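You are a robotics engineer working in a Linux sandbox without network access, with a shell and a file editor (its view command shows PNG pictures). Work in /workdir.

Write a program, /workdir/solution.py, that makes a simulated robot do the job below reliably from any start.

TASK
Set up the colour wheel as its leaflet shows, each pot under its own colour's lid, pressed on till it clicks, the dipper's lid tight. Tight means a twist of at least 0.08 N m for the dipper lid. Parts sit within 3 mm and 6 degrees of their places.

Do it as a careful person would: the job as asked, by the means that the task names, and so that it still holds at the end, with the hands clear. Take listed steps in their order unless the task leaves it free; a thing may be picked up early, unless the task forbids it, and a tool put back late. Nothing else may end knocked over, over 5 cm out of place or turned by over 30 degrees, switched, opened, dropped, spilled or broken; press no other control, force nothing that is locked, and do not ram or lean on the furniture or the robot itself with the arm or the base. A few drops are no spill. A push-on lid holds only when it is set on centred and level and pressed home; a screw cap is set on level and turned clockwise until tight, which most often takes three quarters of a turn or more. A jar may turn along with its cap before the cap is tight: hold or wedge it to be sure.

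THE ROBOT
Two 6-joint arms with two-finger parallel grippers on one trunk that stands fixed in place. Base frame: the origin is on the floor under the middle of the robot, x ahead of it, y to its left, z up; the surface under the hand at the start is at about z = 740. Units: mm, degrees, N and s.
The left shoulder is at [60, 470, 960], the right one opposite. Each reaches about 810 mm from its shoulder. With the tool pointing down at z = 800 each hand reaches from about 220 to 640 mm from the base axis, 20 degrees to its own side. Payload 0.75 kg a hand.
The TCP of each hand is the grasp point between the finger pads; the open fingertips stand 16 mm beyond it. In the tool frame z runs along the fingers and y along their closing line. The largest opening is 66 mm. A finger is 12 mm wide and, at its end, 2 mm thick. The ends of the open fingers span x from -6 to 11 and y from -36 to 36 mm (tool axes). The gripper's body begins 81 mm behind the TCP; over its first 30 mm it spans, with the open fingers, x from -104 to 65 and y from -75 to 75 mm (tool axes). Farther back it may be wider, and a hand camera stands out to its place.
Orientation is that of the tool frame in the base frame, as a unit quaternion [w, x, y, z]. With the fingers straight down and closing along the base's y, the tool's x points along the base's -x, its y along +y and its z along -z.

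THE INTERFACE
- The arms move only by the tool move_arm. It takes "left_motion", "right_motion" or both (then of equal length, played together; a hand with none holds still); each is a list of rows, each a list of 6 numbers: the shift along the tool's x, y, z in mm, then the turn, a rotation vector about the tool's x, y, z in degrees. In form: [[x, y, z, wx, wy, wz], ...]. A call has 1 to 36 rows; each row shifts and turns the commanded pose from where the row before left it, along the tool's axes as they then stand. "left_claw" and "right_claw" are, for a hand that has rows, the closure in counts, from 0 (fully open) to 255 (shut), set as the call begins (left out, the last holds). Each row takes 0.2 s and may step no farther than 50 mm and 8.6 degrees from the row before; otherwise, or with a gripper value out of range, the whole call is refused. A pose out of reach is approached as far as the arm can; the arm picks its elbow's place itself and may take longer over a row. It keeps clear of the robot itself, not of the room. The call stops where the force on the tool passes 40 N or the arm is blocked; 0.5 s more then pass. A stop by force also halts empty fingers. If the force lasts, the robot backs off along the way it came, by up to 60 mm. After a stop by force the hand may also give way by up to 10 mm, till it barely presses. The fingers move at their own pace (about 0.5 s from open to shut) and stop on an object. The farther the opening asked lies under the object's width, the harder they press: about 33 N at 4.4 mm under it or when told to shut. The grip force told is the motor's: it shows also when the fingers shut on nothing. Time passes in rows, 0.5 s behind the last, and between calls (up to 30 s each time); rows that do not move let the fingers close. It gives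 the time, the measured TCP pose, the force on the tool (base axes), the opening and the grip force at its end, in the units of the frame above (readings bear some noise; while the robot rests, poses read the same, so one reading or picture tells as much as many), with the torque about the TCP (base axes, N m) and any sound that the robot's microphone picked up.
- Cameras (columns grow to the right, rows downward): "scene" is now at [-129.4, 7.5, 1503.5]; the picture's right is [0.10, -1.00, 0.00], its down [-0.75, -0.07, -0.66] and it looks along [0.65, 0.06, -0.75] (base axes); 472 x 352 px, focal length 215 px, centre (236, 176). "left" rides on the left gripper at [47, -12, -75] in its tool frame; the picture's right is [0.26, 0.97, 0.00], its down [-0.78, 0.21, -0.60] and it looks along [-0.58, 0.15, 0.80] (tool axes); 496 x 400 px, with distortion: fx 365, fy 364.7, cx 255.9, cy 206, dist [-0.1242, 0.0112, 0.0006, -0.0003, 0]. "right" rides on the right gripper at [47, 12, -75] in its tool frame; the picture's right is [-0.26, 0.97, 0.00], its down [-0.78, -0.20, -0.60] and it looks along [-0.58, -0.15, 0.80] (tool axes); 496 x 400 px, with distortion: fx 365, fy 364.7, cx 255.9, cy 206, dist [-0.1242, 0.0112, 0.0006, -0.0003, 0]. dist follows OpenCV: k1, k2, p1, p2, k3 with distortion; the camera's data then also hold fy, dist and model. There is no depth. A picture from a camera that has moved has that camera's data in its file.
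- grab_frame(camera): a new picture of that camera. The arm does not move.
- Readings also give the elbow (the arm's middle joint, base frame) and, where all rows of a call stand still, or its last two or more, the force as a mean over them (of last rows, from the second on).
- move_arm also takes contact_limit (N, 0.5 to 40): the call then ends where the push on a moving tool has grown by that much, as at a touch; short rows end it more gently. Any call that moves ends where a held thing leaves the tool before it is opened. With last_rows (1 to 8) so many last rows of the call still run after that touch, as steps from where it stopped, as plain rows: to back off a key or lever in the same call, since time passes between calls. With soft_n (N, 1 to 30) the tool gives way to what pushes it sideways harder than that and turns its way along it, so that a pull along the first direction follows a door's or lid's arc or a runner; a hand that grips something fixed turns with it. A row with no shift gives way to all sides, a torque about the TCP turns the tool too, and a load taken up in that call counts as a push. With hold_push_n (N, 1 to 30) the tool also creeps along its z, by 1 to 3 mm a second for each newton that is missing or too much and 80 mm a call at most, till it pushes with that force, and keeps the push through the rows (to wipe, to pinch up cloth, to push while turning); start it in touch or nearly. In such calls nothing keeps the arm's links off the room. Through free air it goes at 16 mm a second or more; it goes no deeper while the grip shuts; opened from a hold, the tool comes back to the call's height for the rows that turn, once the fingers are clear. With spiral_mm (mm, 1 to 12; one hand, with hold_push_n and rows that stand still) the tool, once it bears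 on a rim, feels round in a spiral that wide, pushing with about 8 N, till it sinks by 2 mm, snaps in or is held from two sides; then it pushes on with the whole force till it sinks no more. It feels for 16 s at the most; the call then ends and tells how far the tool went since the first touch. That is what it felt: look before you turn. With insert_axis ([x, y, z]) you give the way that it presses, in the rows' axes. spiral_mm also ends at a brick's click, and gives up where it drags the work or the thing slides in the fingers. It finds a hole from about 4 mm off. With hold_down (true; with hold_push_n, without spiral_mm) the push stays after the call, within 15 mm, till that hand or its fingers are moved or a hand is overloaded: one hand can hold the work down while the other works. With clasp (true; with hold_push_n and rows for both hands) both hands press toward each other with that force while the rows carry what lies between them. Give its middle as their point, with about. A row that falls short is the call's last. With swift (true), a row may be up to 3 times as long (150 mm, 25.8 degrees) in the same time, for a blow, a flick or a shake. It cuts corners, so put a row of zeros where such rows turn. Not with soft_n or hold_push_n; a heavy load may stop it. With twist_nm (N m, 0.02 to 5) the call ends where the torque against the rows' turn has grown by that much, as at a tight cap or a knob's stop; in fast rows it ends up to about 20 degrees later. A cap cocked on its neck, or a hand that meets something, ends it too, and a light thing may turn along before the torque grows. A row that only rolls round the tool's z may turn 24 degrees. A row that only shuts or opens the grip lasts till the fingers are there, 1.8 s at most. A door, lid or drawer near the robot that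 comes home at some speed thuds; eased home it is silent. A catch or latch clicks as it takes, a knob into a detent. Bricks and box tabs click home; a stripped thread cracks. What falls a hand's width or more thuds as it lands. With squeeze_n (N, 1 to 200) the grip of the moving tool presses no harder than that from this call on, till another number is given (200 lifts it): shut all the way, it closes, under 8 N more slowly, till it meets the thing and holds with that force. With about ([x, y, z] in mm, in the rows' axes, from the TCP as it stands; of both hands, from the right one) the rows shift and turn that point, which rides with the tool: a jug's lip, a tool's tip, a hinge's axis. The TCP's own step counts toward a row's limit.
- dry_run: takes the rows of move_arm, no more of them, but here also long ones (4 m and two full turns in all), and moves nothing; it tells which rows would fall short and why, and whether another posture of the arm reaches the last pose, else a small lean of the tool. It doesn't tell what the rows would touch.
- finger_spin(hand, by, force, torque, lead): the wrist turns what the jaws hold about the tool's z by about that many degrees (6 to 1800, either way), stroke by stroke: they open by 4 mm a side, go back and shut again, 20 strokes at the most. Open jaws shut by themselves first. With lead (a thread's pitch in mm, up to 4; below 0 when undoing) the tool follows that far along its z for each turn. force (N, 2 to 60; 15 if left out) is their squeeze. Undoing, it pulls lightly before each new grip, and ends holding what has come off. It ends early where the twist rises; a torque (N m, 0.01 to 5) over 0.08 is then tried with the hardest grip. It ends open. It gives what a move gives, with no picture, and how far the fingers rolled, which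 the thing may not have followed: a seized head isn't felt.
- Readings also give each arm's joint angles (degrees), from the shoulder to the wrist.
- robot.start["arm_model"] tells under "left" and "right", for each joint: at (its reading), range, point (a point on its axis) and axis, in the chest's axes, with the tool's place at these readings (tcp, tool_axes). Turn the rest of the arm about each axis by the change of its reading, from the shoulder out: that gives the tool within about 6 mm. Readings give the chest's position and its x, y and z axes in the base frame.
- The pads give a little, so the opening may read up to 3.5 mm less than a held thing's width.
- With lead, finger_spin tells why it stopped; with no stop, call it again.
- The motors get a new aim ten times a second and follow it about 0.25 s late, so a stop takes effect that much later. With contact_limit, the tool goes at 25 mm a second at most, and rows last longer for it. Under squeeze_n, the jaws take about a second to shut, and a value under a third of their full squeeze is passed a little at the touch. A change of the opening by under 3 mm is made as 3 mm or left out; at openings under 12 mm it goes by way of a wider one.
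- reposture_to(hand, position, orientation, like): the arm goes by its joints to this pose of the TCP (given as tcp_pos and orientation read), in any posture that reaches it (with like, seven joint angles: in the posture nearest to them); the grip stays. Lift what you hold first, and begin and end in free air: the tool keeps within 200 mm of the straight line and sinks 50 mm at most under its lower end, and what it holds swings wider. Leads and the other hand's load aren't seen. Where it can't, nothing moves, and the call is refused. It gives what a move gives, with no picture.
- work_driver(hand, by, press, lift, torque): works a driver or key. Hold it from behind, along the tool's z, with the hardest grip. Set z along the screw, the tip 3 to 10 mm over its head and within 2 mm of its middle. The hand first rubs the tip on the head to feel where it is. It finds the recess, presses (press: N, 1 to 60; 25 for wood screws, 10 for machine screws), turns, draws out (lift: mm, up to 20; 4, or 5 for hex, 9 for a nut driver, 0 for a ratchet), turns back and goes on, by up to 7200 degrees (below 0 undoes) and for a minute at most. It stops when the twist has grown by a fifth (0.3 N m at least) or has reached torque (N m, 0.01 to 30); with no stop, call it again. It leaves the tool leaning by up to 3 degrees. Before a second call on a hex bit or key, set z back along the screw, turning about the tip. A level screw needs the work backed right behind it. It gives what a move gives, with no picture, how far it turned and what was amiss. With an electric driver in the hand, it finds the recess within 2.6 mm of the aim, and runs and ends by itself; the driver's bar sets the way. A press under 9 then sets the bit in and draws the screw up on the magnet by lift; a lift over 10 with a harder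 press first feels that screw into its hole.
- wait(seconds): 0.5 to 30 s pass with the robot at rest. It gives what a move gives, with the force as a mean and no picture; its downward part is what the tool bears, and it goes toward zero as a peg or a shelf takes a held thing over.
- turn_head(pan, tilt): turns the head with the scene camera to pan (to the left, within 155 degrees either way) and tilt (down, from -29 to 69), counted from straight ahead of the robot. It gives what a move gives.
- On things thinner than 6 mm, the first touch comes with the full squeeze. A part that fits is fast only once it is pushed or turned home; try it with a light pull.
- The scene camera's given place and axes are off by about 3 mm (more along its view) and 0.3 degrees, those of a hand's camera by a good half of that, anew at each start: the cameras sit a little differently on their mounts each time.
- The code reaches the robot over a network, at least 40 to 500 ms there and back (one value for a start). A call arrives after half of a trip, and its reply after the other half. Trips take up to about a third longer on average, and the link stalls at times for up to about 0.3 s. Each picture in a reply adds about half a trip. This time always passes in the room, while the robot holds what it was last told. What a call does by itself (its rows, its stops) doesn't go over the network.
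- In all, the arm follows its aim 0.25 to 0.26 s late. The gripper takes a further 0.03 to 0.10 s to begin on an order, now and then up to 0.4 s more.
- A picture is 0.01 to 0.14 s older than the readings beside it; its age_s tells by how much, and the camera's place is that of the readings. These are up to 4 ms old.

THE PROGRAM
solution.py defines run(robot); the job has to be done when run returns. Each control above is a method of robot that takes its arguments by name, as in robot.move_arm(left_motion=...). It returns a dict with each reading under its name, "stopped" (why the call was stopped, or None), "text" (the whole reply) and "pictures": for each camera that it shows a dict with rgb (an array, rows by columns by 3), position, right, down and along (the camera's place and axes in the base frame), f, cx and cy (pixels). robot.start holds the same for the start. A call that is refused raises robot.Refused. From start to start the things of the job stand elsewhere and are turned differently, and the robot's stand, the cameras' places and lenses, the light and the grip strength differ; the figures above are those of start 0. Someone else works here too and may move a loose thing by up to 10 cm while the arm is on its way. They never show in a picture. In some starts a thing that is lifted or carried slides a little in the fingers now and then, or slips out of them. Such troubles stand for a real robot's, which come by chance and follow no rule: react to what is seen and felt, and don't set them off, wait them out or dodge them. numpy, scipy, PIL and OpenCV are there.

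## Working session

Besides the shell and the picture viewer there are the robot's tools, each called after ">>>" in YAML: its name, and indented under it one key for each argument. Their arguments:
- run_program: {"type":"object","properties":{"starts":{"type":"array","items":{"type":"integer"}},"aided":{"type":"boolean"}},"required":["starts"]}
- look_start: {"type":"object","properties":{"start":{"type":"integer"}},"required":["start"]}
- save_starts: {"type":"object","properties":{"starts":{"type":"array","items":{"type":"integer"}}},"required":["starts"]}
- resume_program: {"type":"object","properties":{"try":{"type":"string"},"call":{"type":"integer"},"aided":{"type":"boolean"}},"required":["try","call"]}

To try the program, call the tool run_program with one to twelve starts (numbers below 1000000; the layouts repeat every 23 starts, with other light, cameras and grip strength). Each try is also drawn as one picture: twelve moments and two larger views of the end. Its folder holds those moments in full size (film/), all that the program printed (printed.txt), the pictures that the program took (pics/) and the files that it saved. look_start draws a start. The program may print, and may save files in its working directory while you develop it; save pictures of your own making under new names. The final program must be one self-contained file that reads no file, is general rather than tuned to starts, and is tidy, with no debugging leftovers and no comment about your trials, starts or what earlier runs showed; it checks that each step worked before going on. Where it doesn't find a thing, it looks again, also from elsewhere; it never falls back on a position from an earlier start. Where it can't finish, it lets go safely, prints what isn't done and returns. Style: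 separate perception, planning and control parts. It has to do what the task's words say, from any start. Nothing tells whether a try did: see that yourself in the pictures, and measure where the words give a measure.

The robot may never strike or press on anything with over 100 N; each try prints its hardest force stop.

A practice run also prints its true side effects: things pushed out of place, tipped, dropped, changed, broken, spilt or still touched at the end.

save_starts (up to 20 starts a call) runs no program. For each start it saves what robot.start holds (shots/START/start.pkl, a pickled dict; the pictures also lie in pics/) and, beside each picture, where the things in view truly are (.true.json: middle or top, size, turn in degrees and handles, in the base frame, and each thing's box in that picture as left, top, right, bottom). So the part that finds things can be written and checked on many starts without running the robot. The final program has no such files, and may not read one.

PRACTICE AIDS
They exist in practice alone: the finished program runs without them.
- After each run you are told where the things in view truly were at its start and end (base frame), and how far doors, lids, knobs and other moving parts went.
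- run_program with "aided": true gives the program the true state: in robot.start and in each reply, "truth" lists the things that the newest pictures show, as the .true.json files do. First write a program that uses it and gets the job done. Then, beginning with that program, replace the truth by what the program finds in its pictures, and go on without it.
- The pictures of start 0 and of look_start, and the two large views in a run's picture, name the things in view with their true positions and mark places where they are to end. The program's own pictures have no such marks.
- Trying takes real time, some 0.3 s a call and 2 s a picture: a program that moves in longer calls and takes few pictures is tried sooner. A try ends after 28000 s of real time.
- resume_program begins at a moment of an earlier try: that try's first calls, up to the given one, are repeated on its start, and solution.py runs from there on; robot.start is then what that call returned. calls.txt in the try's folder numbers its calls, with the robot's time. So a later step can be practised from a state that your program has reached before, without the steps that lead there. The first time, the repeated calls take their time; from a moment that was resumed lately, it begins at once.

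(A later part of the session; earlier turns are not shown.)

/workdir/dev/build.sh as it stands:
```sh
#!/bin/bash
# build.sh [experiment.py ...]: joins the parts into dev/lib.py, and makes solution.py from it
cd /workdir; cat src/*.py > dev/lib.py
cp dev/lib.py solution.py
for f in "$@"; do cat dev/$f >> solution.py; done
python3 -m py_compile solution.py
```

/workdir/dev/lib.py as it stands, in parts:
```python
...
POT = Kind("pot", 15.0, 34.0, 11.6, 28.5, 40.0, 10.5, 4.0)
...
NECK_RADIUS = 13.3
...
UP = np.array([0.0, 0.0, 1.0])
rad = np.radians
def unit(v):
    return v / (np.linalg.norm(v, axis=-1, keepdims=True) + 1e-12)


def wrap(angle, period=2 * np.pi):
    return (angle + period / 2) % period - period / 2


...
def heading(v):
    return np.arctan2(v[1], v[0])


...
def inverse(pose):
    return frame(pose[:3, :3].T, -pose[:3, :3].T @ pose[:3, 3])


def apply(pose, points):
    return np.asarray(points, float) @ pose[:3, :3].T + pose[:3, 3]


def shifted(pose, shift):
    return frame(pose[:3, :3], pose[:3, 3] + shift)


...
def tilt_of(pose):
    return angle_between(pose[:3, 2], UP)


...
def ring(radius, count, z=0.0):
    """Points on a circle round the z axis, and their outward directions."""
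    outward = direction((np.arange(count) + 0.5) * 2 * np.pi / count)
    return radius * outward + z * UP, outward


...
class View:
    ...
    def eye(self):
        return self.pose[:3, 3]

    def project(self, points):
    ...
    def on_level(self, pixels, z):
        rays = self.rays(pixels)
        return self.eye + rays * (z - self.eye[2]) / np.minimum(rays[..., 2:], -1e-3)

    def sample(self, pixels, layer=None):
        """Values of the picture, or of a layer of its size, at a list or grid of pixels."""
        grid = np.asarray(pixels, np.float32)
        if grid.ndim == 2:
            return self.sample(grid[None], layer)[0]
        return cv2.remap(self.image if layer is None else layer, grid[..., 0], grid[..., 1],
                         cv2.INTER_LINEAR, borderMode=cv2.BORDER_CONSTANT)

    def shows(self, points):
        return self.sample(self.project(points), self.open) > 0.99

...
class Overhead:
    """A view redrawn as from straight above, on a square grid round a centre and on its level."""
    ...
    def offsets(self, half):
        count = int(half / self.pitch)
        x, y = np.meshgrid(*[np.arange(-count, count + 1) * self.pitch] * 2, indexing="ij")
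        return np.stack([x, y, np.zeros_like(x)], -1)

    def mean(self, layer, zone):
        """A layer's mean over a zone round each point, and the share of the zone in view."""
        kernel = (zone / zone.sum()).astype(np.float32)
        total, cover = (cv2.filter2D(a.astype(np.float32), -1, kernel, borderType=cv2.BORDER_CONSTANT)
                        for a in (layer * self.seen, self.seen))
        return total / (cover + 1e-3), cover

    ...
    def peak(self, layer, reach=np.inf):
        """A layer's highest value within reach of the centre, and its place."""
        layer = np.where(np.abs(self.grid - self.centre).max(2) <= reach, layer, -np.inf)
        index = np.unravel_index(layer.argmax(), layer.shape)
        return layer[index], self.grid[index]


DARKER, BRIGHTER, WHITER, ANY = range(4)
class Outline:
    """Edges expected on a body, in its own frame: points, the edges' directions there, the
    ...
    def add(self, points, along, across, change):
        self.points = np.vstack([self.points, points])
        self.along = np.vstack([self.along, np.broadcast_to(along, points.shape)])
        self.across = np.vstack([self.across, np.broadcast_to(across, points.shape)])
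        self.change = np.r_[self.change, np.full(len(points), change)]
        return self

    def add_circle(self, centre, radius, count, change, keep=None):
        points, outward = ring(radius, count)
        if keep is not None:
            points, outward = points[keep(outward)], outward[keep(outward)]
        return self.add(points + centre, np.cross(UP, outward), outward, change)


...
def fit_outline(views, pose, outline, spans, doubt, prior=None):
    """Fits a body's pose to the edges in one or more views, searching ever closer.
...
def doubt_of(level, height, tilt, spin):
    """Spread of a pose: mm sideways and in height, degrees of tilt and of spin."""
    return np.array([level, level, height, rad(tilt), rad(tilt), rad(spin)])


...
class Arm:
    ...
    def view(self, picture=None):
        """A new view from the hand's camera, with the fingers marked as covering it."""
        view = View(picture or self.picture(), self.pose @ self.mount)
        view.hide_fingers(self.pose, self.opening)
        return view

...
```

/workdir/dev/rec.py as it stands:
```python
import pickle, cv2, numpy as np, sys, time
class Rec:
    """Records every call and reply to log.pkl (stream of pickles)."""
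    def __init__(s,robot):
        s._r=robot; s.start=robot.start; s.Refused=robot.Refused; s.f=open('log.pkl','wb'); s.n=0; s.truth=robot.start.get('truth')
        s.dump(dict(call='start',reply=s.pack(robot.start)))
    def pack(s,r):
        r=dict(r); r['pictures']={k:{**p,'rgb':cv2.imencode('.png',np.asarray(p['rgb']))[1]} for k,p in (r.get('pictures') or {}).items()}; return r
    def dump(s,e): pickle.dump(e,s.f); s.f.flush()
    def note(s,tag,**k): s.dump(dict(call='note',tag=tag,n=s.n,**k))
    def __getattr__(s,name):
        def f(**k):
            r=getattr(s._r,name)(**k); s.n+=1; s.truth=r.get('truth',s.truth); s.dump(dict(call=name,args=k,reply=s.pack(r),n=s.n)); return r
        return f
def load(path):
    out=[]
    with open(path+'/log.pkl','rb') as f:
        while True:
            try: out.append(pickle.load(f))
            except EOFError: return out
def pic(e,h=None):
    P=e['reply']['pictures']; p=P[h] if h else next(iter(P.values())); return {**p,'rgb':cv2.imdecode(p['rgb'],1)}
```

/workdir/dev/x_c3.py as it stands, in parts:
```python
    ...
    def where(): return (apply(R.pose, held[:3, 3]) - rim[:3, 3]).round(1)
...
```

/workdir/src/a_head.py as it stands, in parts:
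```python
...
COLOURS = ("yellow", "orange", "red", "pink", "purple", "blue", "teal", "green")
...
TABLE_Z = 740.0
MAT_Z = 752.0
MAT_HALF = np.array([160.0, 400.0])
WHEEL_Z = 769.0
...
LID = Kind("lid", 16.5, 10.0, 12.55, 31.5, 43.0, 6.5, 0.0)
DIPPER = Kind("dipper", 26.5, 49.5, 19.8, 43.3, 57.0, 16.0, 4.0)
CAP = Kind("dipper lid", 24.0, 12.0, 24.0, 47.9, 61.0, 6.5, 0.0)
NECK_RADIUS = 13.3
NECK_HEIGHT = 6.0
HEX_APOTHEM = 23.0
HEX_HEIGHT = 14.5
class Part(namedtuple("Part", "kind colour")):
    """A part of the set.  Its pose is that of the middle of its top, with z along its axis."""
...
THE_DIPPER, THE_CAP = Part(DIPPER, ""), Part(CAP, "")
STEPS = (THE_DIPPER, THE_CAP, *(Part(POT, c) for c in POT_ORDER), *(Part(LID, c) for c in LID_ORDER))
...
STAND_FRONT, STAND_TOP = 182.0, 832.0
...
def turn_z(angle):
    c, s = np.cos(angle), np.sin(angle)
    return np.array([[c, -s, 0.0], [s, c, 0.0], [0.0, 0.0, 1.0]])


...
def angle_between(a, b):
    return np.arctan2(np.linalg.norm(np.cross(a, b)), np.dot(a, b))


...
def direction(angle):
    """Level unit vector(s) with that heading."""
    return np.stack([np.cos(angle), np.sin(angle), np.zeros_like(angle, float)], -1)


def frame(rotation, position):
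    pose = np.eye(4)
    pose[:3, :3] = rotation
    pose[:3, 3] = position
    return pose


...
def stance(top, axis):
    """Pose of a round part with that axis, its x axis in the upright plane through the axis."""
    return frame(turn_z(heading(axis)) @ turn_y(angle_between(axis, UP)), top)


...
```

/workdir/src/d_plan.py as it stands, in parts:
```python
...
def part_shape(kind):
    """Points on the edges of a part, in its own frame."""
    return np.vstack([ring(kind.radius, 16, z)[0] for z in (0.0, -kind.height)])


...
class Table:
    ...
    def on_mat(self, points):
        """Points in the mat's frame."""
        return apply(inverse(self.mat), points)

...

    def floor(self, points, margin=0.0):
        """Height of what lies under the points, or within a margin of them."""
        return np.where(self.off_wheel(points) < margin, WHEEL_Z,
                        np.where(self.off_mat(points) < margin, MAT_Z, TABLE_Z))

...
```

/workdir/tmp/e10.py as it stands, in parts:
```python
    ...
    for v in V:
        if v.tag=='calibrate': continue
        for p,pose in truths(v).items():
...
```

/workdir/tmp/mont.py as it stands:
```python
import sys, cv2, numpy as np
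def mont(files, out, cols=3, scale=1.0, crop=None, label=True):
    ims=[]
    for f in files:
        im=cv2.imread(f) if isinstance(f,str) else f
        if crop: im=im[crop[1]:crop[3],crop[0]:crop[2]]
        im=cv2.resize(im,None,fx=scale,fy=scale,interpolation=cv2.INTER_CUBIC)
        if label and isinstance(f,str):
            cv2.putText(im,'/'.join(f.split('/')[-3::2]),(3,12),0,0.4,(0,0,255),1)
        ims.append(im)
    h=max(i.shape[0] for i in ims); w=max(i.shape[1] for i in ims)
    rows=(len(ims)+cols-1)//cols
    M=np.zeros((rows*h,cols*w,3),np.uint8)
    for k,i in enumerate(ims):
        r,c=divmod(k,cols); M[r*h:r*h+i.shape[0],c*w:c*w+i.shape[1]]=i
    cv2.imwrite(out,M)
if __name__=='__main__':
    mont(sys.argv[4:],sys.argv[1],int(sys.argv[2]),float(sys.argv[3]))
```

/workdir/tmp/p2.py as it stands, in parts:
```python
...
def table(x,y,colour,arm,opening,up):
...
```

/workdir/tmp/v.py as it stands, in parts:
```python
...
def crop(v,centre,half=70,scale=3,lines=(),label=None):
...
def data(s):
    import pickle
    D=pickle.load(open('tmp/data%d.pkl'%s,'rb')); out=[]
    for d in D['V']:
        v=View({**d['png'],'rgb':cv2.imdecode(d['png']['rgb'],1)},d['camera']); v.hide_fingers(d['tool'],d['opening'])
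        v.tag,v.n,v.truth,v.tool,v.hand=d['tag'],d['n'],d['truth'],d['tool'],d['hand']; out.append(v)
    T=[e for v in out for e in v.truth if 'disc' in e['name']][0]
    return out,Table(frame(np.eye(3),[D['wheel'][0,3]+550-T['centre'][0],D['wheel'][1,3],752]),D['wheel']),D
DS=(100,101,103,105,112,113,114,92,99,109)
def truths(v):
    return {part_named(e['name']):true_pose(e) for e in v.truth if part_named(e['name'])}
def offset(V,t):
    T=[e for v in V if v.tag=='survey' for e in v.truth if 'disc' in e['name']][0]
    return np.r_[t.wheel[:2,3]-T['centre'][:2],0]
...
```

View /workdir/tmp/a.png

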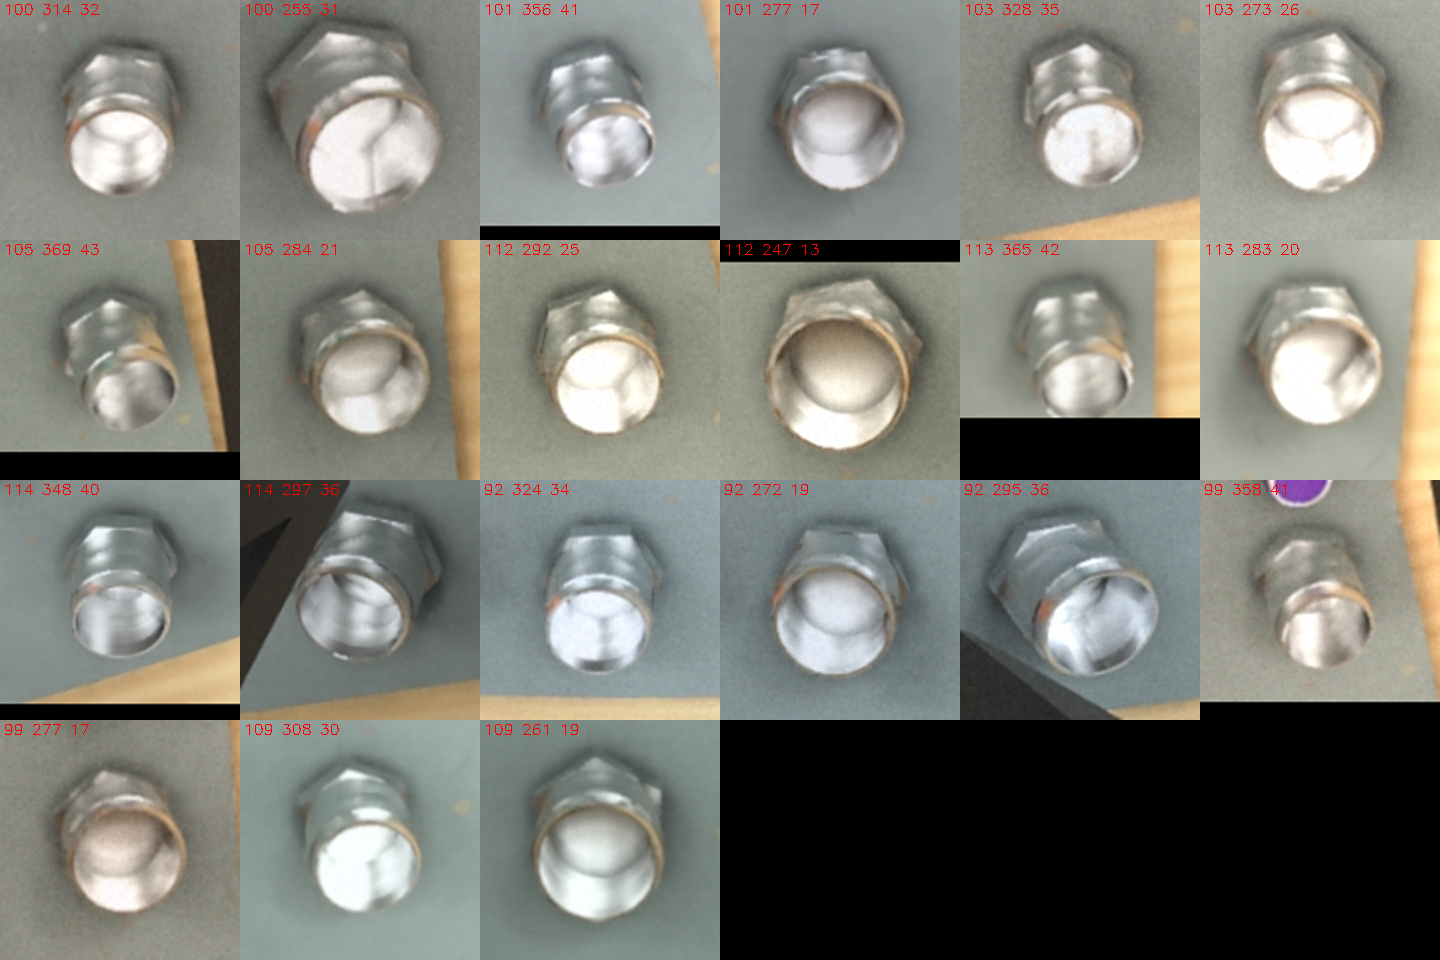

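```bash
cd /workdir && cat > tmp/e11.py <<'E'
from v import *
def facing(view,pose):
    toward=unit(apply(inverse(pose),view.eye)); return unit(toward*[1,1,0]),toward[2]
def pot_outline(view,pose):
    near,rise=facing(view,pose); side=np.cross(UP,near); o=Outline()
    if rise>0.35: o.add_circle(0.0,POT.face,48,WHITER)
    a=rad(np.linspace(-60,60,16))[:,None]; out=near*np.cos(a)+side*np.sin(a)
    o.add(NECK_RADIUS*out-5.6*UP,np.cross(UP,out),UP,WHITER)
    o.add(13.2*out-31.5*UP,np.cross(UP,out),-UP,WHITER)
    for s in (-1,1):
        o.add(s*13.2*side+near*1.0-np.linspace(9,29,14)[:,None]*UP,UP,s*side,WHITER)
    return o
ims=[]
for s in DS:
    V,t,D=data(s); off=offset(V,t); n={}
    for v in V:
        if v.tag=='calibrate': continue
        for p,pose in truths(v).items():
            if p.kind is POT and tilt_of(pose)>0.5:
                pose=shifted(pose,off); c=apply(pose,[0,0,-17]); d=np.linalg.norm(c-v.eye)
                if v.shows(c+ring(22,8)[0]).all() and d<330 and (d<200 or n.get(p,0)<1):
                    if d>200: n[p]=1
                    f=fit_outline([v],pose,pot_outline,(8,5,3,2),doubt_of(4,0.5,0.5,10))
                    o=pot_outline(v,f.pose); h=int(30*365/d)
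                    im=crop(v,c,h,150/h,[apply(f.pose,o.points)])
                    im=cv2.resize(im,(300,300)); cv2.putText(im,'%d/%d %s %.0f'%(f.matched,f.in_view,(f.pose-pose)[:3,3].round(1),np.degrees(wrap(heading(f.pose[:3,2])-np.pi))),(3,14),0,0.5,(0,0,0),1); ims.append(im)
print(len(ims)); mont(ims[:20],'tmp/a.png',5)
E
python3 tmp/e11.py
```

```text
20
```

View /workdir/tmp/a.png

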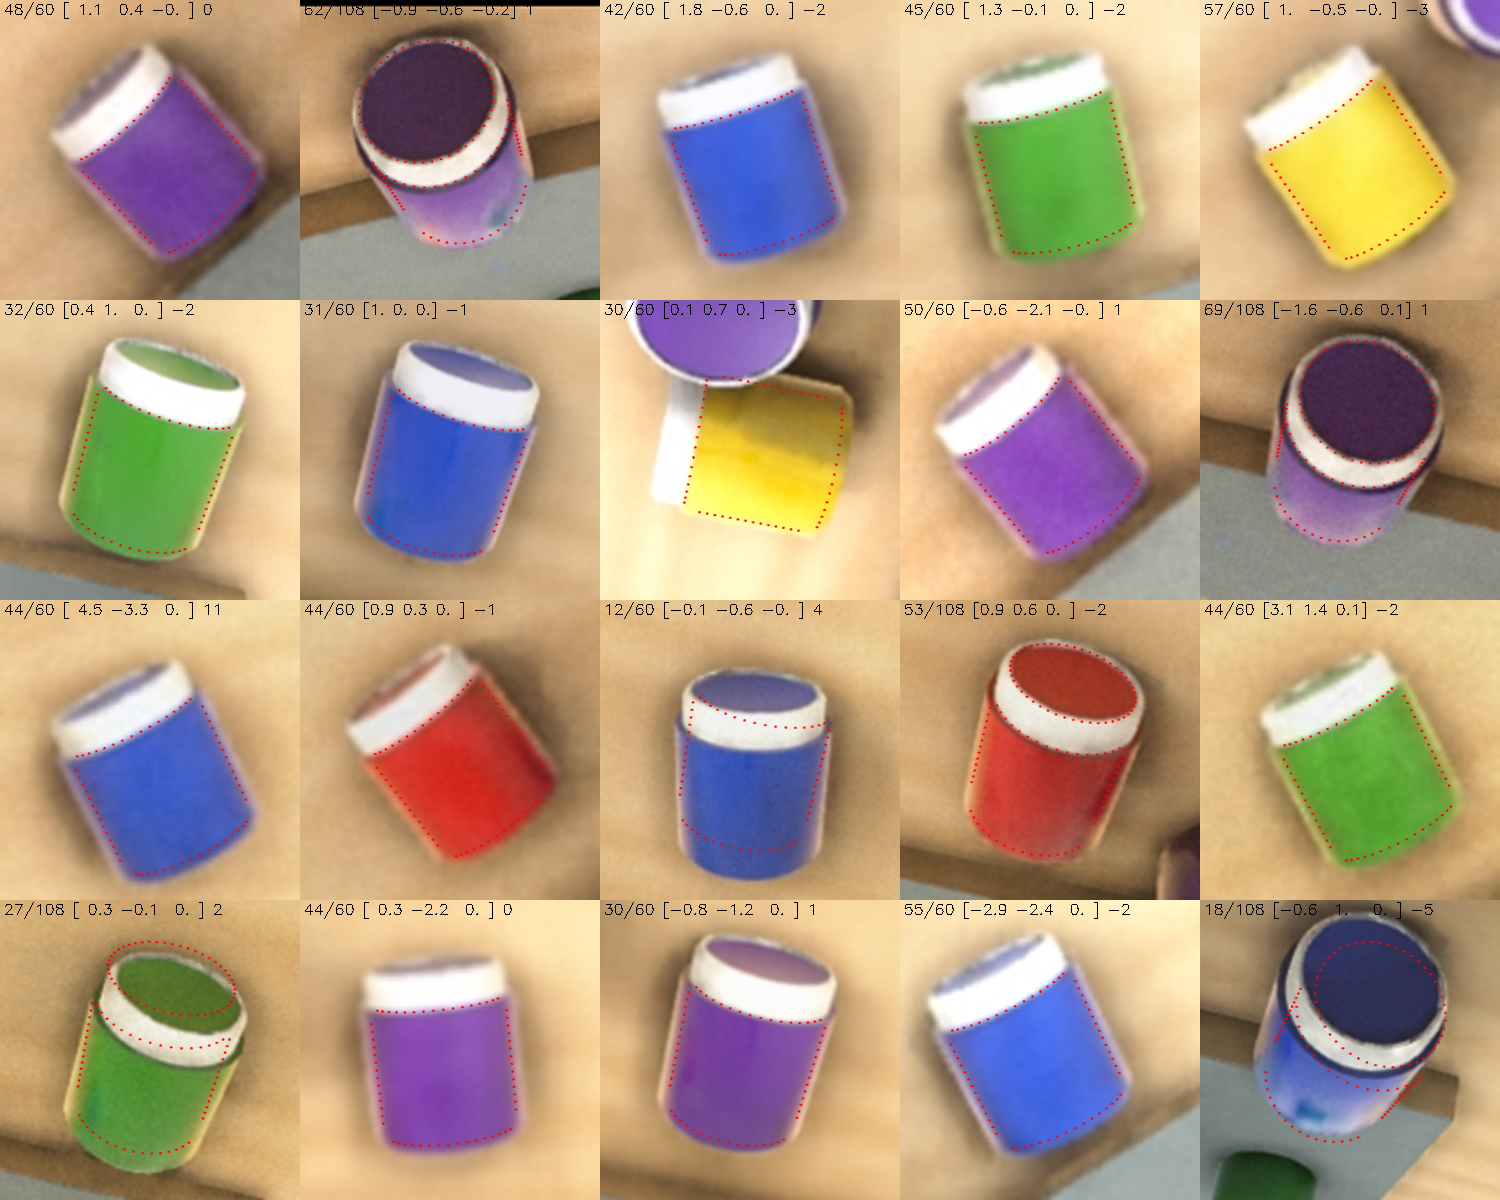

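```bash
cd /workdir && cat > src/c_parts.py <<'E'


# ======================================================================================
# Perception: the parts
# ======================================================================================

HUES = np.array([53.0, 22.0, 1.0, 329.0, 270.0, 229.0, 183.0, 104.0])

Sighting = namedtuple("Sighting", "part pose quality")


def facing(view, pose):
    """The camera as seen from a part: its direction across the part's axis, and the sine of its
    height above the part's top."""
    toward = unit(apply(inverse(pose), view.eye))
    return unit(toward * [1, 1, 0]), toward[2]


def pot_outline(view, pose):
    """The paint's edge in the top; for a pot that lies, also round its side."""
    near, rise = facing(view, pose)
    outline = Outline()
    if rise > 0.2:
        outline.add_circle(0.0, POT.face, 48, WHITER)
    if tilt_of(pose) > rad(45) or rise <= 0.2:
        side = np.cross(UP, near)
        angles = rad(np.linspace(-60, 60, 16))[:, None]
        arc = near * np.cos(angles) + side * np.sin(angles)
        outline.add(NECK_RADIUS * arc - NECK_HEIGHT * UP, np.cross(UP, arc), UP, WHITER)
        if rise < 0.6:
            outline.add(PAINT_RADIUS * arc - PAINT_DEPTH * UP, np.cross(UP, arc), -UP, WHITER)
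            for out in (side, -side):
                outline.add(PAINT_RADIUS * out + near - np.linspace(9, 29, 14)[:, None] * UP, UP, out, WHITER)
    return outline


def lid_outline(view, pose):
    return Outline().add_circle(0.0, LID.face, 48, WHITER)


def dipper_outline(view, pose):
    near, _ = facing(view, pose)
    return (Outline().add_circle(0.0, RIM_RADII[0], 60, ANY)
            .add_circle(0.0, RIM_RADII[1], 60, ANY, lambda outward: outward @ near < 0.0))


def cap_outline(view, pose):
    near, _ = facing(view, pose)
    return (Outline().add_circle(0.0, CAP.radius, 60, BRIGHTER, lambda outward: outward @ near < 0.1)
            .add_circle((0.5 - CAP.height) * UP, CAP.radius, 60, BRIGHTER, lambda outward: outward @ near > 0.3))


OUTLINES = {POT: pot_outline, LID: lid_outline, DIPPER: dipper_outline, CAP: cap_outline}


def fit_part(view, kind, guess, reach, doubt):
    """Fits a part that is within `reach` mm of a guessed pose."""
    span = reach * view.focal[0] / np.linalg.norm(guess[:3, 3] - view.eye)
    spans = [round(span / 1.7 ** k) for k in range(6) if span / 1.7 ** k > 2.5] + [2, 2]
    return fit_outline([view], guess, OUTLINES[kind], spans, doubt)


def colours_at(view, pose, points):
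    """The picture's colours at those points of a part that are in view."""
    points = apply(pose, points)
    return view.sample(view.project(points))[view.shows(points)]


def colour_index(hue):
    return np.abs(wrap(np.asarray(hue)[..., None] - HUES, 360)).argmin(-1)


def paint_and_white(view, kind, pose):
    """Colours seen on a pot's or lid's paint, and on its white rim."""
    near, rise = facing(view, pose)
    if rise > 0.5:
        return colours_at(view, pose, ring(8.0, 16)[0]), colours_at(view, pose, ring(1.09 * kind.face, 24)[0])
    arc = np.array([turn_z(angle) @ near for angle in rad(np.arange(-40, 41, 10))])
    return (colours_at(view, pose, PAINT_RADIUS * arc - 18 * UP), colours_at(view, pose, NECK_RADIUS * arc - 3 * UP))


def colour_of(view, kind, pose):
    """The colour of a pot or lid in that pose; None unless paint lies beside white there."""
    paint, white = paint_and_white(view, kind, pose)
    if min(len(paint), len(white)) < 4:
        return None
    paint, white = np.median(paint, 0), np.median(white, 0)
    (hue, saturation, _), (_, tinge, _) = cv2.cvtColor(np.float32([[paint, white]]), cv2.COLOR_RGB2HSV)[0]
    if saturation > 0.17 and tinge < min(0.3, 0.6 * saturation) and white.min() > max(120, paint.min() + 30):
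        return COLOURS[colour_index(hue)]
    return None


def rim_fall(view, kind, pose):
    """How much the white has faded where a lid's rim goes on and a pot's has ended, from 0 to about 1."""
    near, _ = facing(view, pose)
    outward = ring(1.0, 32)[0]
    outward = outward[outward @ near < 0.2]
    paint, inner, outer = (view.sample(view.project(apply(pose, share * kind.face * outward))).min(1)
                           for share in (0.7, 1.09, 1.23))
    return np.median((inner - outer) / np.maximum(inner - paint, 20))


def patches(view, masks, areas, level):
    """Middles, in pixels, of the compact patches in some masks whose area in mm² is in a range."""
    found = []
    for mask in masks:
        _, _, stats, middles = cv2.connectedComponentsWithStats((mask & (view.open > 0)).astype(np.uint8), connectivity=4)
        compact = (stats[:, 4] > 80) & (stats[:, 4] > 0.45 * stats[:, 2] * stats[:, 3])
        for size, middle in zip(stats[1:, 4][compact[1:]], middles[1:][compact[1:]]):
            sight = view.on_level(middle, level) - view.eye
            area = size * (sight @ view.pose[:3, 2] / view.focal[0]) ** 2
            if areas[0] < area < areas[1] and all(np.linalg.norm(middle - other) > 4 for other in found):
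                found.append(middle)
    return found


def standing_at(view, table, pixel, height):
    """The point on a pixel's line of sight that is that high above what lies under it."""
    for level in (WHEEL_Z, MAT_Z, TABLE_Z):
        point = view.on_level(pixel, level + height)
        if table.floor(point) >= level:
            return point


def sight_standing(view, table, pixel):
    """A pot or lid whose top shows round a pixel."""
    for kind in (LID, POT):
        guess = frame(np.eye(3), standing_at(view, table, pixel, kind.height))
        fit = fit_part(view, kind, guess, 4.0, doubt_of(4, 2, 3 if kind is POT else 12, 0.01))
        if fit.matched < 28 or fit.share < 0.7:
            continue
        colour = colour_of(view, kind, fit.pose)
        if colour and (rim_fall(view, kind, fit.pose) > 0.1) == (kind is POT):
            return Sighting(Part(kind, colour), fit.pose, fit.matched / 48)
    return None


def sight_lying(view, table, pixel):
    """A lying pot whose side shows round a pixel."""
    middle = standing_at(view, table, pixel, POT.radius)
    guesses = [stance(middle + 19 * axis, axis) for axis in direction(rad(np.arange(0, 360, 15)))]

    def whiteness(guess):
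        white = paint_and_white(view, POT, guess)[1]
        return (2 * white.min(1) - white.max(1)).mean() if len(white) > 4 else -np.inf

    fit = fit_part(view, POT, max(guesses, key=whiteness), 5.0, doubt_of(5, 0.5, 0.5, 15))
    colour = colour_of(view, POT, fit.pose) if fit.matched > 30 and fit.share > 0.55 else None
    return colour and Sighting(Part(POT, colour), fit.pose, 0.6 * fit.share)


def sight_painted(view, table):
    """The pots and lids in a view."""
    hue, saturation, value = cv2.split(cv2.cvtColor(cv2.GaussianBlur(view.image, (0, 0), 0.7), cv2.COLOR_RGB2HSV))
    index = np.where(value > 40, colour_index(np.arange(361))[hue.astype(int)], -1)
    masks = [(index == k) & (saturation > least) for least in (0.62, 0.48, 0.34, 0.2) for k in range(len(HUES))]
    found = []
    for pixel in patches(view, masks, (200, 1300), WHEEL_Z):
        if table.holds(view.on_level(pixel, WHEEL_Z)):
            found.append(sight_standing(view, table, pixel) or sight_lying(view, table, pixel))
    return [sighting for sighting in found if sighting]


def sight_cap(view, table):
    """Sightings of the black lid."""
    value = cv2.GaussianBlur(view.image, (0, 0), 1.0).max(2)
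    found = []
    for pixel in patches(view, [value < most for most in (60, 80, 100, 120)], (1100, 3000), MAT_Z):
        middle = standing_at(view, table, pixel, CAP.height / 2)
        if table.holds(middle):
            fit = fit_part(view, CAP, frame(np.eye(3), middle + CAP.height / 2 * UP), 6.0, doubt_of(5, 1, 5, 0.01))
            if fit.matched > 28 and fit.share > 0.6:
                found.append(Sighting(THE_CAP, fit.pose, fit.matched / 56))
    return found


def sight_dipper(view, table):
    """Sightings of the dipper, by the sharp rim round its bright, colourless inside."""
    plan = Overhead(view, view.on_level(view.centre, MAT_Z + DIPPER.height), 170, 0.8)
    light = np.log(cv2.GaussianBlur(plan.colours, (0, 0), 0.8).min(2) + 10)
    radius = np.linalg.norm(plan.offsets(26), axis=2)
    tinge = 1 - plan.colours.min(2) / (plan.colours.max(2) + 1)
    score = (plan.contrast(light, radius < 17.5, abs(radius - 20.5) < 1.0) - 2 * plan.mean(tinge, radius < 17.5)[0] ** 2
             ) * table.holds(plan.grid)
    contrast, middle = plan.peak(score)
    guess = frame(np.eye(3), standing_at(view, table, view.project(middle), DIPPER.height))
    fit = fit_part(view, DIPPER, guess, 2.0, doubt_of(3, 1, 1, 0.01))
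    return [Sighting(THE_DIPPER, fit.pose, contrast * fit.share)] if fit.matched > 30 else []
E
python3 - <<'E'
import re
p='src/a_head.py'; s=open(p).read()
s=s.replace("NECK_RADIUS = 13.3\nNECK_HEIGHT = 6.0\n","NECK_RADIUS, NECK_HEIGHT = 13.3, 5.6\nPAINT_RADIUS, PAINT_DEPTH = 13.9, 32.3\nRIM_RADII = (19.1, 20.45)\n")
open(p,'w').write(s)
p='src/d_plan.py'; s=open(p).read()
s=s.replace('''    def floor(self, points, margin=0.0):''','''    def holds(self, points):
        """Whether the points lie over the part of the table that can be worked on."""
        local = self.on_mat(points)
        return (points[..., 0] > STAND_FRONT) & (local[..., 0] < MAT_HALF[0] + 10) & (np.abs(local[..., 1]) < 560)

    def floor(self, points, margin=0.0):''')
open(p,'w').write(s)
E
dev/build.sh; cat > tmp/f1.py <<'E'
from v import *
import time
from collections import Counter
ims=[]; C=Counter(); errs=[]; falls={POT:[],LID:[]}
for s in DS:
    V,t,D=data(s); off=offset(V,t); S=[v for v in V if v.tag=='survey']; T={}
    for v in S: T.update(truths(v))
    t0=time.time(); seen=Counter()
    for v in S:
        F=sight_painted(v,t); ok=set()
        for f in F:
            tp=T.get(f.part)
            if tp is not None:
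                e=f.pose[:3,3]-tp[:3,3]-off
                good=np.linalg.norm(e)<9
            else: good=None
            if good: ok.add(f.part); errs.append(np.r_[e,np.degrees(angle_between(f.pose[:3,2],tp[:3,2]))]); 
            if good and tilt_of(f.pose)<0.7: falls[f.part.kind].append(rim_fall(v,f.part.kind,f.pose))
            C[good]+=1
            if good is False: ims.append(crop(v,f.pose[:3,3],40,2,[apply(f.pose,OUTLINES[f.part.kind](v,f.pose).points)],'%s %.1f'%(f.part,f.quality)))
        for p,tp in T.items():
            if p.colour and p not in ok and v.shows(apply(shifted(tp,off),part_shape(p.kind))).all() and np.linalg.norm(tp[:3,3]-v.eye)<370:
                C['miss']+=1; ims.append(crop(v,tp[:3,3]+off,40,2,label='MISS %s'%str(p)))
        seen.update(ok)
    print(s,'%.1fs'%(time.time()-t0),[seen[p] if p in T else '-' for p in STEPS[2:]])
print(C,len(ims)); errs=np.array(errs); print(np.percentile(np.abs(errs),[50,95,100],0)); print({k.name:np.percentile(a,[0,1,5,50,95,99,100]) for k,a in falls.items()})
mont(ims[:54],'tmp/a.png',9)
E
python3 tmp/f1.py
```

```text
100 2.8s [3, 2, 4, 2, 3, 2, 4, 0, 4, 0, 0, 1, 0, 6, 1, 1]
101 3.0s [4, 2, 1, 0, 2, 4, 3, 2, 2, 1, 4, 2, 1, 1, 1, 3]
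103 2.9s [5, 3, 3, 2, 2, 4, 3, 1, 5, 0, 2, 2, 0, 3, 3, 0]
105 3.1s [3, 0, 2, 3, 2, 4, 0, 3, '-', '-', 0, 1, 0, 3, 3, 2]
112 3.1s [5, 3, 3, 4, 0, 4, 3, 4, 2, 2, 3, 2, 0, 2, 1, 3]
113 2.8s [3, 3, 1, 2, 4, 2, 3, 2, '-', '-', 2, 5, 0, 4, 3, 2]
114 2.6s [4, 3, 4, 3, 2, 4, 0, 3, 4, 3, 3, 3, 1, 1, 3, 3]
92 2.5s [4, 3, 3, 4, 2, 3, 3, 3, '-', 4, 3, 3, 1, 3, 3, 2]
99 3.0s [3, 3, 1, 1, 2, 2, 4, 3, '-', '-', 1, 2, 1, 3, 3, 2]
109 2.9s [3, 3, 3, 1, 4, 4, 3, 4, '-', '-', 1, 2, 1, 3, 4, 3]
Counter({np.True_: 374, 'miss': 91, np.False_: 89, None: 31}) 91
[[ 1.18  0.71  0.38  1.37]
 [ 3.5   2.52  1.09  2.86]
 [ 5.17  5.76  7.16 36.92]]
{'pot': array([0.13, 0.17, 0.23, 0.53, 1.04, 1.3 , 1.46]), 'lid': array([-0.23, -0.21, -0.11,  0.02,  0.09,  0.1 ,  0.1 ])}
```

View /workdir/tmp/a.png

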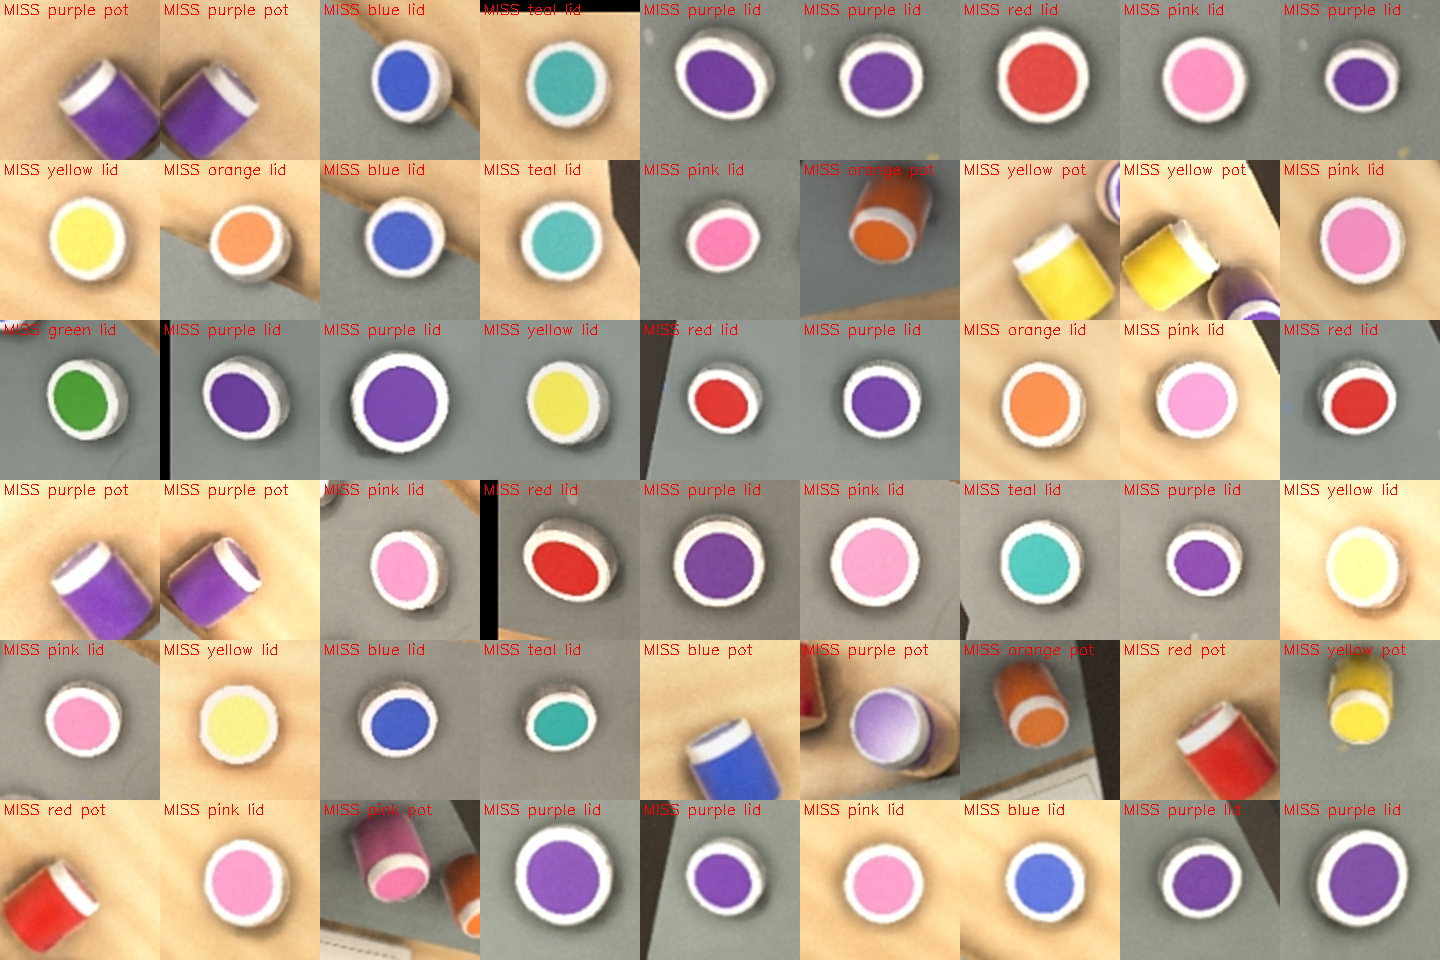

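```bash
cd /workdir && cat > tmp/f2.py <<'E'
from v import *
P={POT:[],LID:[]}; sh=np.arange(0.7,1.6,0.04); Q={POT:[],LID:[]}
for s in DS:
    V,t,D=data(s); off=offset(V,t)
    for v in V:
        if v.tag=='calibrate': continue
        for p,tp in truths(v).items():
            tp=shifted(tp,off)
            if p.colour and tilt_of(tp)<0.7 and v.shows(apply(tp,ring(18,16)[0])).all() and np.linalg.norm(tp[:3,3]-v.eye)<370:
                f=fit_part(v,p.kind,tp,5,doubt_of(4,2,3,0.01))
                near,rise=facing(v,f.pose)
                Q[p.kind].append((f.share,rise))
                if f.share<0.7: continue
                o=ring(1.0,32)[0]; o=o[o@near<0.2]
                P[p.kind].append(np.array([v.sample(v.project(apply(f.pose,k*p.kind.face*o))).min(1) for k in sh]))
import pickle; pickle.dump((P[POT],P[LID],sh),open('tmp/prof.pkl','wb'))
print(sh)
for k in P:
    print(k.name,len(P[k]),np.median([np.median(a,1) for a in P[k]],0).round()); print(np.percentile(np.array(Q[k])[:,0],[1,5,10,50]))
def stat(name,fn):
    print(name,*[np.percentile([fn(a) for a in P[k]],q) for k,q in ((POT,[0,1,5,50]),(LID,[50,95,99,100]))])
i=lambda x:int(round((x-0.7)/0.04))
for a_,b_ in ((1.10,1.22),(1.06,1.18),(1.06,1.22),(1.10,1.18),(1.02,1.22),(1.02,1.18),(1.10,1.26)):
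    stat((a_,b_),lambda a:np.median((a[i(a_)]-a[i(b_)])/np.maximum(a[i(a_)]-a[0],20)))
stat('peak',lambda a:np.median(sh[a[:i(1.34)].argmax(0)]))
stat('peak/',lambda a:np.median((a[:i(1.2)].max(0)-a[i(1.22)])/np.maximum(a[:i(1.2)].max(0)-a[0],20)))
def drop(a):
    m=np.mean(a,1); d=np.diff(m)[i(1.02):i(1.46)]; k=d.argmin(); return -sh[i(1.02)+k]-0.02
stat('drop',drop)
E
python3 tmp/f2.py
```

```text
[0.7  0.74 0.78 0.82 0.86 0.9  0.94 0.98 1.02 1.06 1.1  1.14 1.18 1.22 1.26 1.3  1.34 1.38 1.42 1.46 1.5  1.54 1.58]
pot 293 [ 73.  74.  74.  75.  78.  82.  94. 117. 151. 178. 178. 163. 145. 131. 125. 125. 124. 126. 127. 128. 129. 130. 130.]
[0.58 0.79 0.9  1.  ]
lid 258 [ 78.  78.  79.  80.  82.  88. 103. 134. 185. 220. 236. 239. 234. 216. 185. 151. 127. 118. 116. 118. 121. 122. 125.]
[1. 1. 1. 1.]
(1.1, 1.22) [-0.18 -0.13  0.02  0.47] [0.1  0.34 0.46 0.53]
(1.06, 1.18) [-0.31 -0.25 -0.13  0.33] [-0.1   0.06  0.09  0.1 ]
(1.06, 1.22) [-0.33 -0.25 -0.06  0.49] [0.   0.28 0.43 0.5 ]
(1.1, 1.18) [-0.16 -0.1  -0.    0.36] [0.   0.09 0.12 0.14]
(1.02, 1.22) [-0.56 -0.47 -0.3   0.3 ] [-0.36  0.09  0.25  0.34]
(1.02, 1.18) [-0.51 -0.47 -0.41  0.09] [-0.5  -0.18 -0.12 -0.08]
(1.1, 1.26) [-0.19 -0.13  0.03  0.51] [0.32 0.71 0.97 1.04]
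peak [1.   1.06 1.06 1.1 ] [1.14 1.18 1.24 1.26]
peak/ [-0.1  -0.06  0.05  0.52] [0.13 0.35 0.46 0.53]
drop [-1.44 -1.32 -1.2  -1.16] [-1.28 -1.24 -1.22 -1.2 ]
```

```bash
cd /workdir && cat > tmp/f2.py <<'E'
from v import *
P={POT:[],LID:[]}; sh=np.arange(0.7,1.6,0.04); I={POT:[],LID:[]}
for s in DS:
    V,t,D=data(s); off=offset(V,t)
    for v in V:
        if v.tag=='calibrate': continue
        for p,tp in truths(v).items():
            tp=shifted(tp,off)
            if p.colour and tilt_of(tp)<0.7 and v.shows(apply(tp,ring(18,16)[0])).all() and np.linalg.norm(tp[:3,3]-v.eye)<370:
                f=fit_part(v,p.kind,tp,5,doubt_of(4,2,3,0.01))
                near,rise=facing(v,f.pose)
                if f.share<0.7 or rise<0.65: continue
                o=ring(1.0,32)[0]
                P[p.kind].append((np.array([v.sample(v.project(apply(f.pose,k*p.kind.face*o))) for k in sh]),o@near,rise)); I[p.kind].append(crop(v,f.pose[:3,3],40,2))
def stat(name,fn):
    r={k:np.array([fn(*a) for a in P[k]]) for k in P}
    print(name,*[np.percentile(r[k],q) for k,q in ((POT,[0,1,5,50]),(LID,[50,95,99,100]))]); return r
i=lambda x:int(round((x-0.7)/0.04))
for wn,W in (('min',lambda c:c.min(-1)),('2min-max',lambda c:2*c.min(-1)-c.max(-1))):
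  for b in (1.14,1.18,1.22):
    for lim in (0.2,0.6,1.1):
      def cue(a,n,rise):
        w=W(a); ref=np.percentile(w[i(1.06):i(1.22)],90)
        return (ref-np.median(w[i(b)][n<lim]))/max(ref-np.median(w[0]),20)
      stat((wn,b,lim),cue)
def cue(a,n,rise):
    w=a.min(-1); ref=np.percentile(w[i(1.06):i(1.22)],90)
    return (ref-np.median(w[i(1.18)][n<0.6]))/max(ref-np.median(w[0]),20)
r=stat('x',cue)
mont([I[POT][k] for k in r[POT].argsort()[:9]]+[I[LID][k] for k in r[LID].argsort()[-9:]],'tmp/a.png',9)
E
python3 tmp/f2.py
```

```text
('min', 1.14, 0.2) [0.23 0.26 0.28 0.4 ] [0.02 0.07 0.11 0.17]
('min', 1.14, 0.6) [0.22 0.26 0.28 0.39] [0.02 0.06 0.09 0.15]
('min', 1.14, 1.1) [0.17 0.18 0.23 0.33] [0.02 0.05 0.08 0.12]
('min', 1.18, 0.2) [0.32 0.35 0.38 0.57] [0.05 0.12 0.17 0.26]
('min', 1.18, 0.6) [0.32 0.34 0.38 0.56] [0.04 0.1  0.13 0.24]
('min', 1.18, 1.1) [0.28 0.3  0.33 0.51] [0.02 0.07 0.12 0.15]
('min', 1.22, 0.2) [0.38 0.42 0.46 0.65] [0.16 0.36 0.5  0.53]
('min', 1.22, 0.6) [0.39 0.42 0.45 0.65] [0.13 0.3  0.37 0.47]
('min', 1.22, 1.1) [0.34 0.38 0.42 0.62] [0.07 0.2  0.25 0.32]
('2min-max', 1.14, 0.2) [0.1  0.13 0.16 0.27] [0.02 0.07 0.11 0.16]
('2min-max', 1.14, 0.6) [0.11 0.13 0.16 0.26] [0.02 0.06 0.11 0.15]
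('2min-max', 1.14, 1.1) [0.09 0.1  0.13 0.22] [0.02 0.06 0.09 0.14]
('2min-max', 1.18, 0.2) [0.13 0.15 0.19 0.35] [0.04 0.11 0.17 0.23]
('2min-max', 1.18, 0.6) [0.13 0.14 0.19 0.35] [0.03 0.1  0.12 0.19]
('2min-max', 1.18, 1.1) [0.1  0.11 0.17 0.32] [0.02 0.08 0.14 0.14]
('2min-max', 1.22, 0.2) [0.14 0.15 0.2  0.4 ] [0.12 0.3  0.39 0.45]
('2min-max', 1.22, 0.6) [0.13 0.15 0.2  0.4 ] [0.1  0.25 0.33 0.36]
('2min-max', 1.22, 1.1) [0.11 0.14 0.19 0.37] [0.06 0.19 0.24 0.28]
x [0.32 0.34 0.38 0.56] [0.04 0.1  0.13 0.24]
```

View /workdir/tmp/a.png

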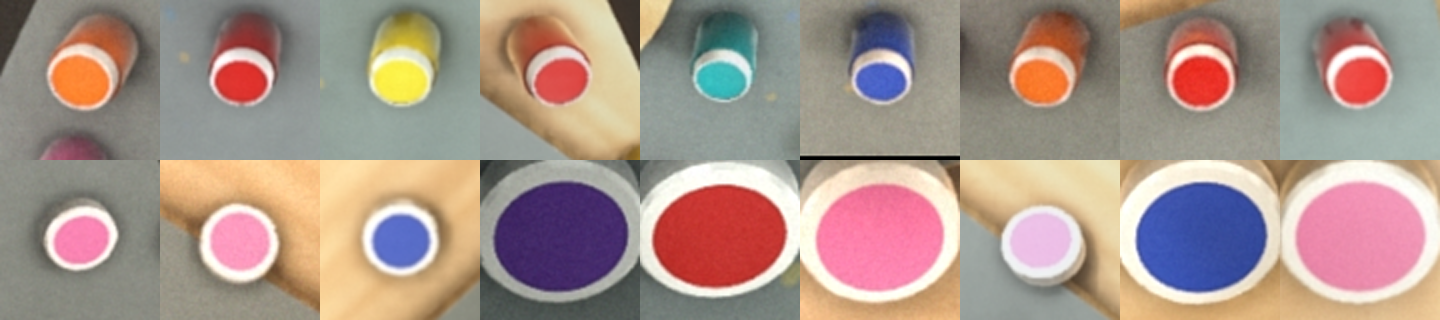

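```bash
cd /workdir && python3 - <<'E'
p='src/c_parts.py'; s=open(p).read()
a=s.index('def rim_fall'); b=s.index('def patches')
s=s[:a]+'''def kind_by_rim(view, kind, pose):
    """Whether a coloured top that was fitted as a `kind` has a lid's broad white rim or a pot's."""
    paint, *rim = (colours_at(view, pose, ring(share * kind.face, 32)[0]).min(1) for share in (0.7, 1.06, 1.12, 1.18))
    white = np.percentile(np.concatenate(rim), 90)
    return POT if white - np.median(rim[-1]) > 0.21 * (white - np.median(paint)) else LID


'''+s[b:]
s=s.replace("if colour and (rim_fall(view, kind, fit.pose) > 0.1) == (kind is POT):","if colour and kind_by_rim(view, kind, fit.pose) is kind:")
open(p,'w').write(s)
p='tmp/f1.py'; s=open(p).read()
s=s.replace("good=np.linalg.norm(e)<9","good=bool(np.linalg.norm(e)<9)").replace("            if good and tilt_of(f.pose)<0.7: falls[f.part.kind].append(rim_fall(v,f.part.kind,f.pose))\n","").replace("; print({k.name:np.percentile(a,[0,1,5,50,95,99,100]) for k,a in falls.items()})","")
open(p,'w').write(s)
E
dev/build.sh; python3 tmp/f1.py
```

```text
100 2.4s [3, 2, 4, 2, 4, 3, 4, 0, 4, 2, 3, 4, 2, 8, 2, 2]
101 2.6s [4, 2, 4, 0, 2, 4, 3, 2, 3, 1, 5, 5, 3, 3, 2, 4]
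103 2.3s [5, 3, 3, 2, 2, 4, 3, 1, 5, 2, 3, 7, 3, 4, 3, 2]
105 3.0s [3, 0, 3, 3, 2, 4, 0, 3, '-', '-', 1, 5, 2, 3, 3, 2]
112 3.1s [5, 3, 4, 4, 0, 4, 3, 4, 3, 3, 3, 6, 1, 3, 2, 3]
113 2.8s [3, 3, 3, 2, 4, 2, 3, 2, '-', '-', 5, 5, 1, 4, 3, 2]
114 2.6s [5, 3, 4, 3, 1, 4, 0, 3, 4, 3, 3, 5, 1, 3, 3, 3]
92 2.5s [4, 3, 3, 4, 2, 3, 3, 3, '-', 4, 3, 5, 1, 4, 3, 2]
99 2.9s [3, 3, 1, 1, 2, 2, 4, 3, '-', '-', 2, 4, 1, 3, 3, 2]
109 3.1s [3, 3, 4, 2, 4, 5, 3, 4, '-', '-', 2, 3, 3, 4, 4, 3]
Counter({True: 460, None: 31, 'miss': 24, False: 4}) 28
[[ 1.14  0.73  0.28  1.28]
 [ 3.41  2.36  1.04  2.78]
 [ 5.17  5.76  7.16 36.92]]
```

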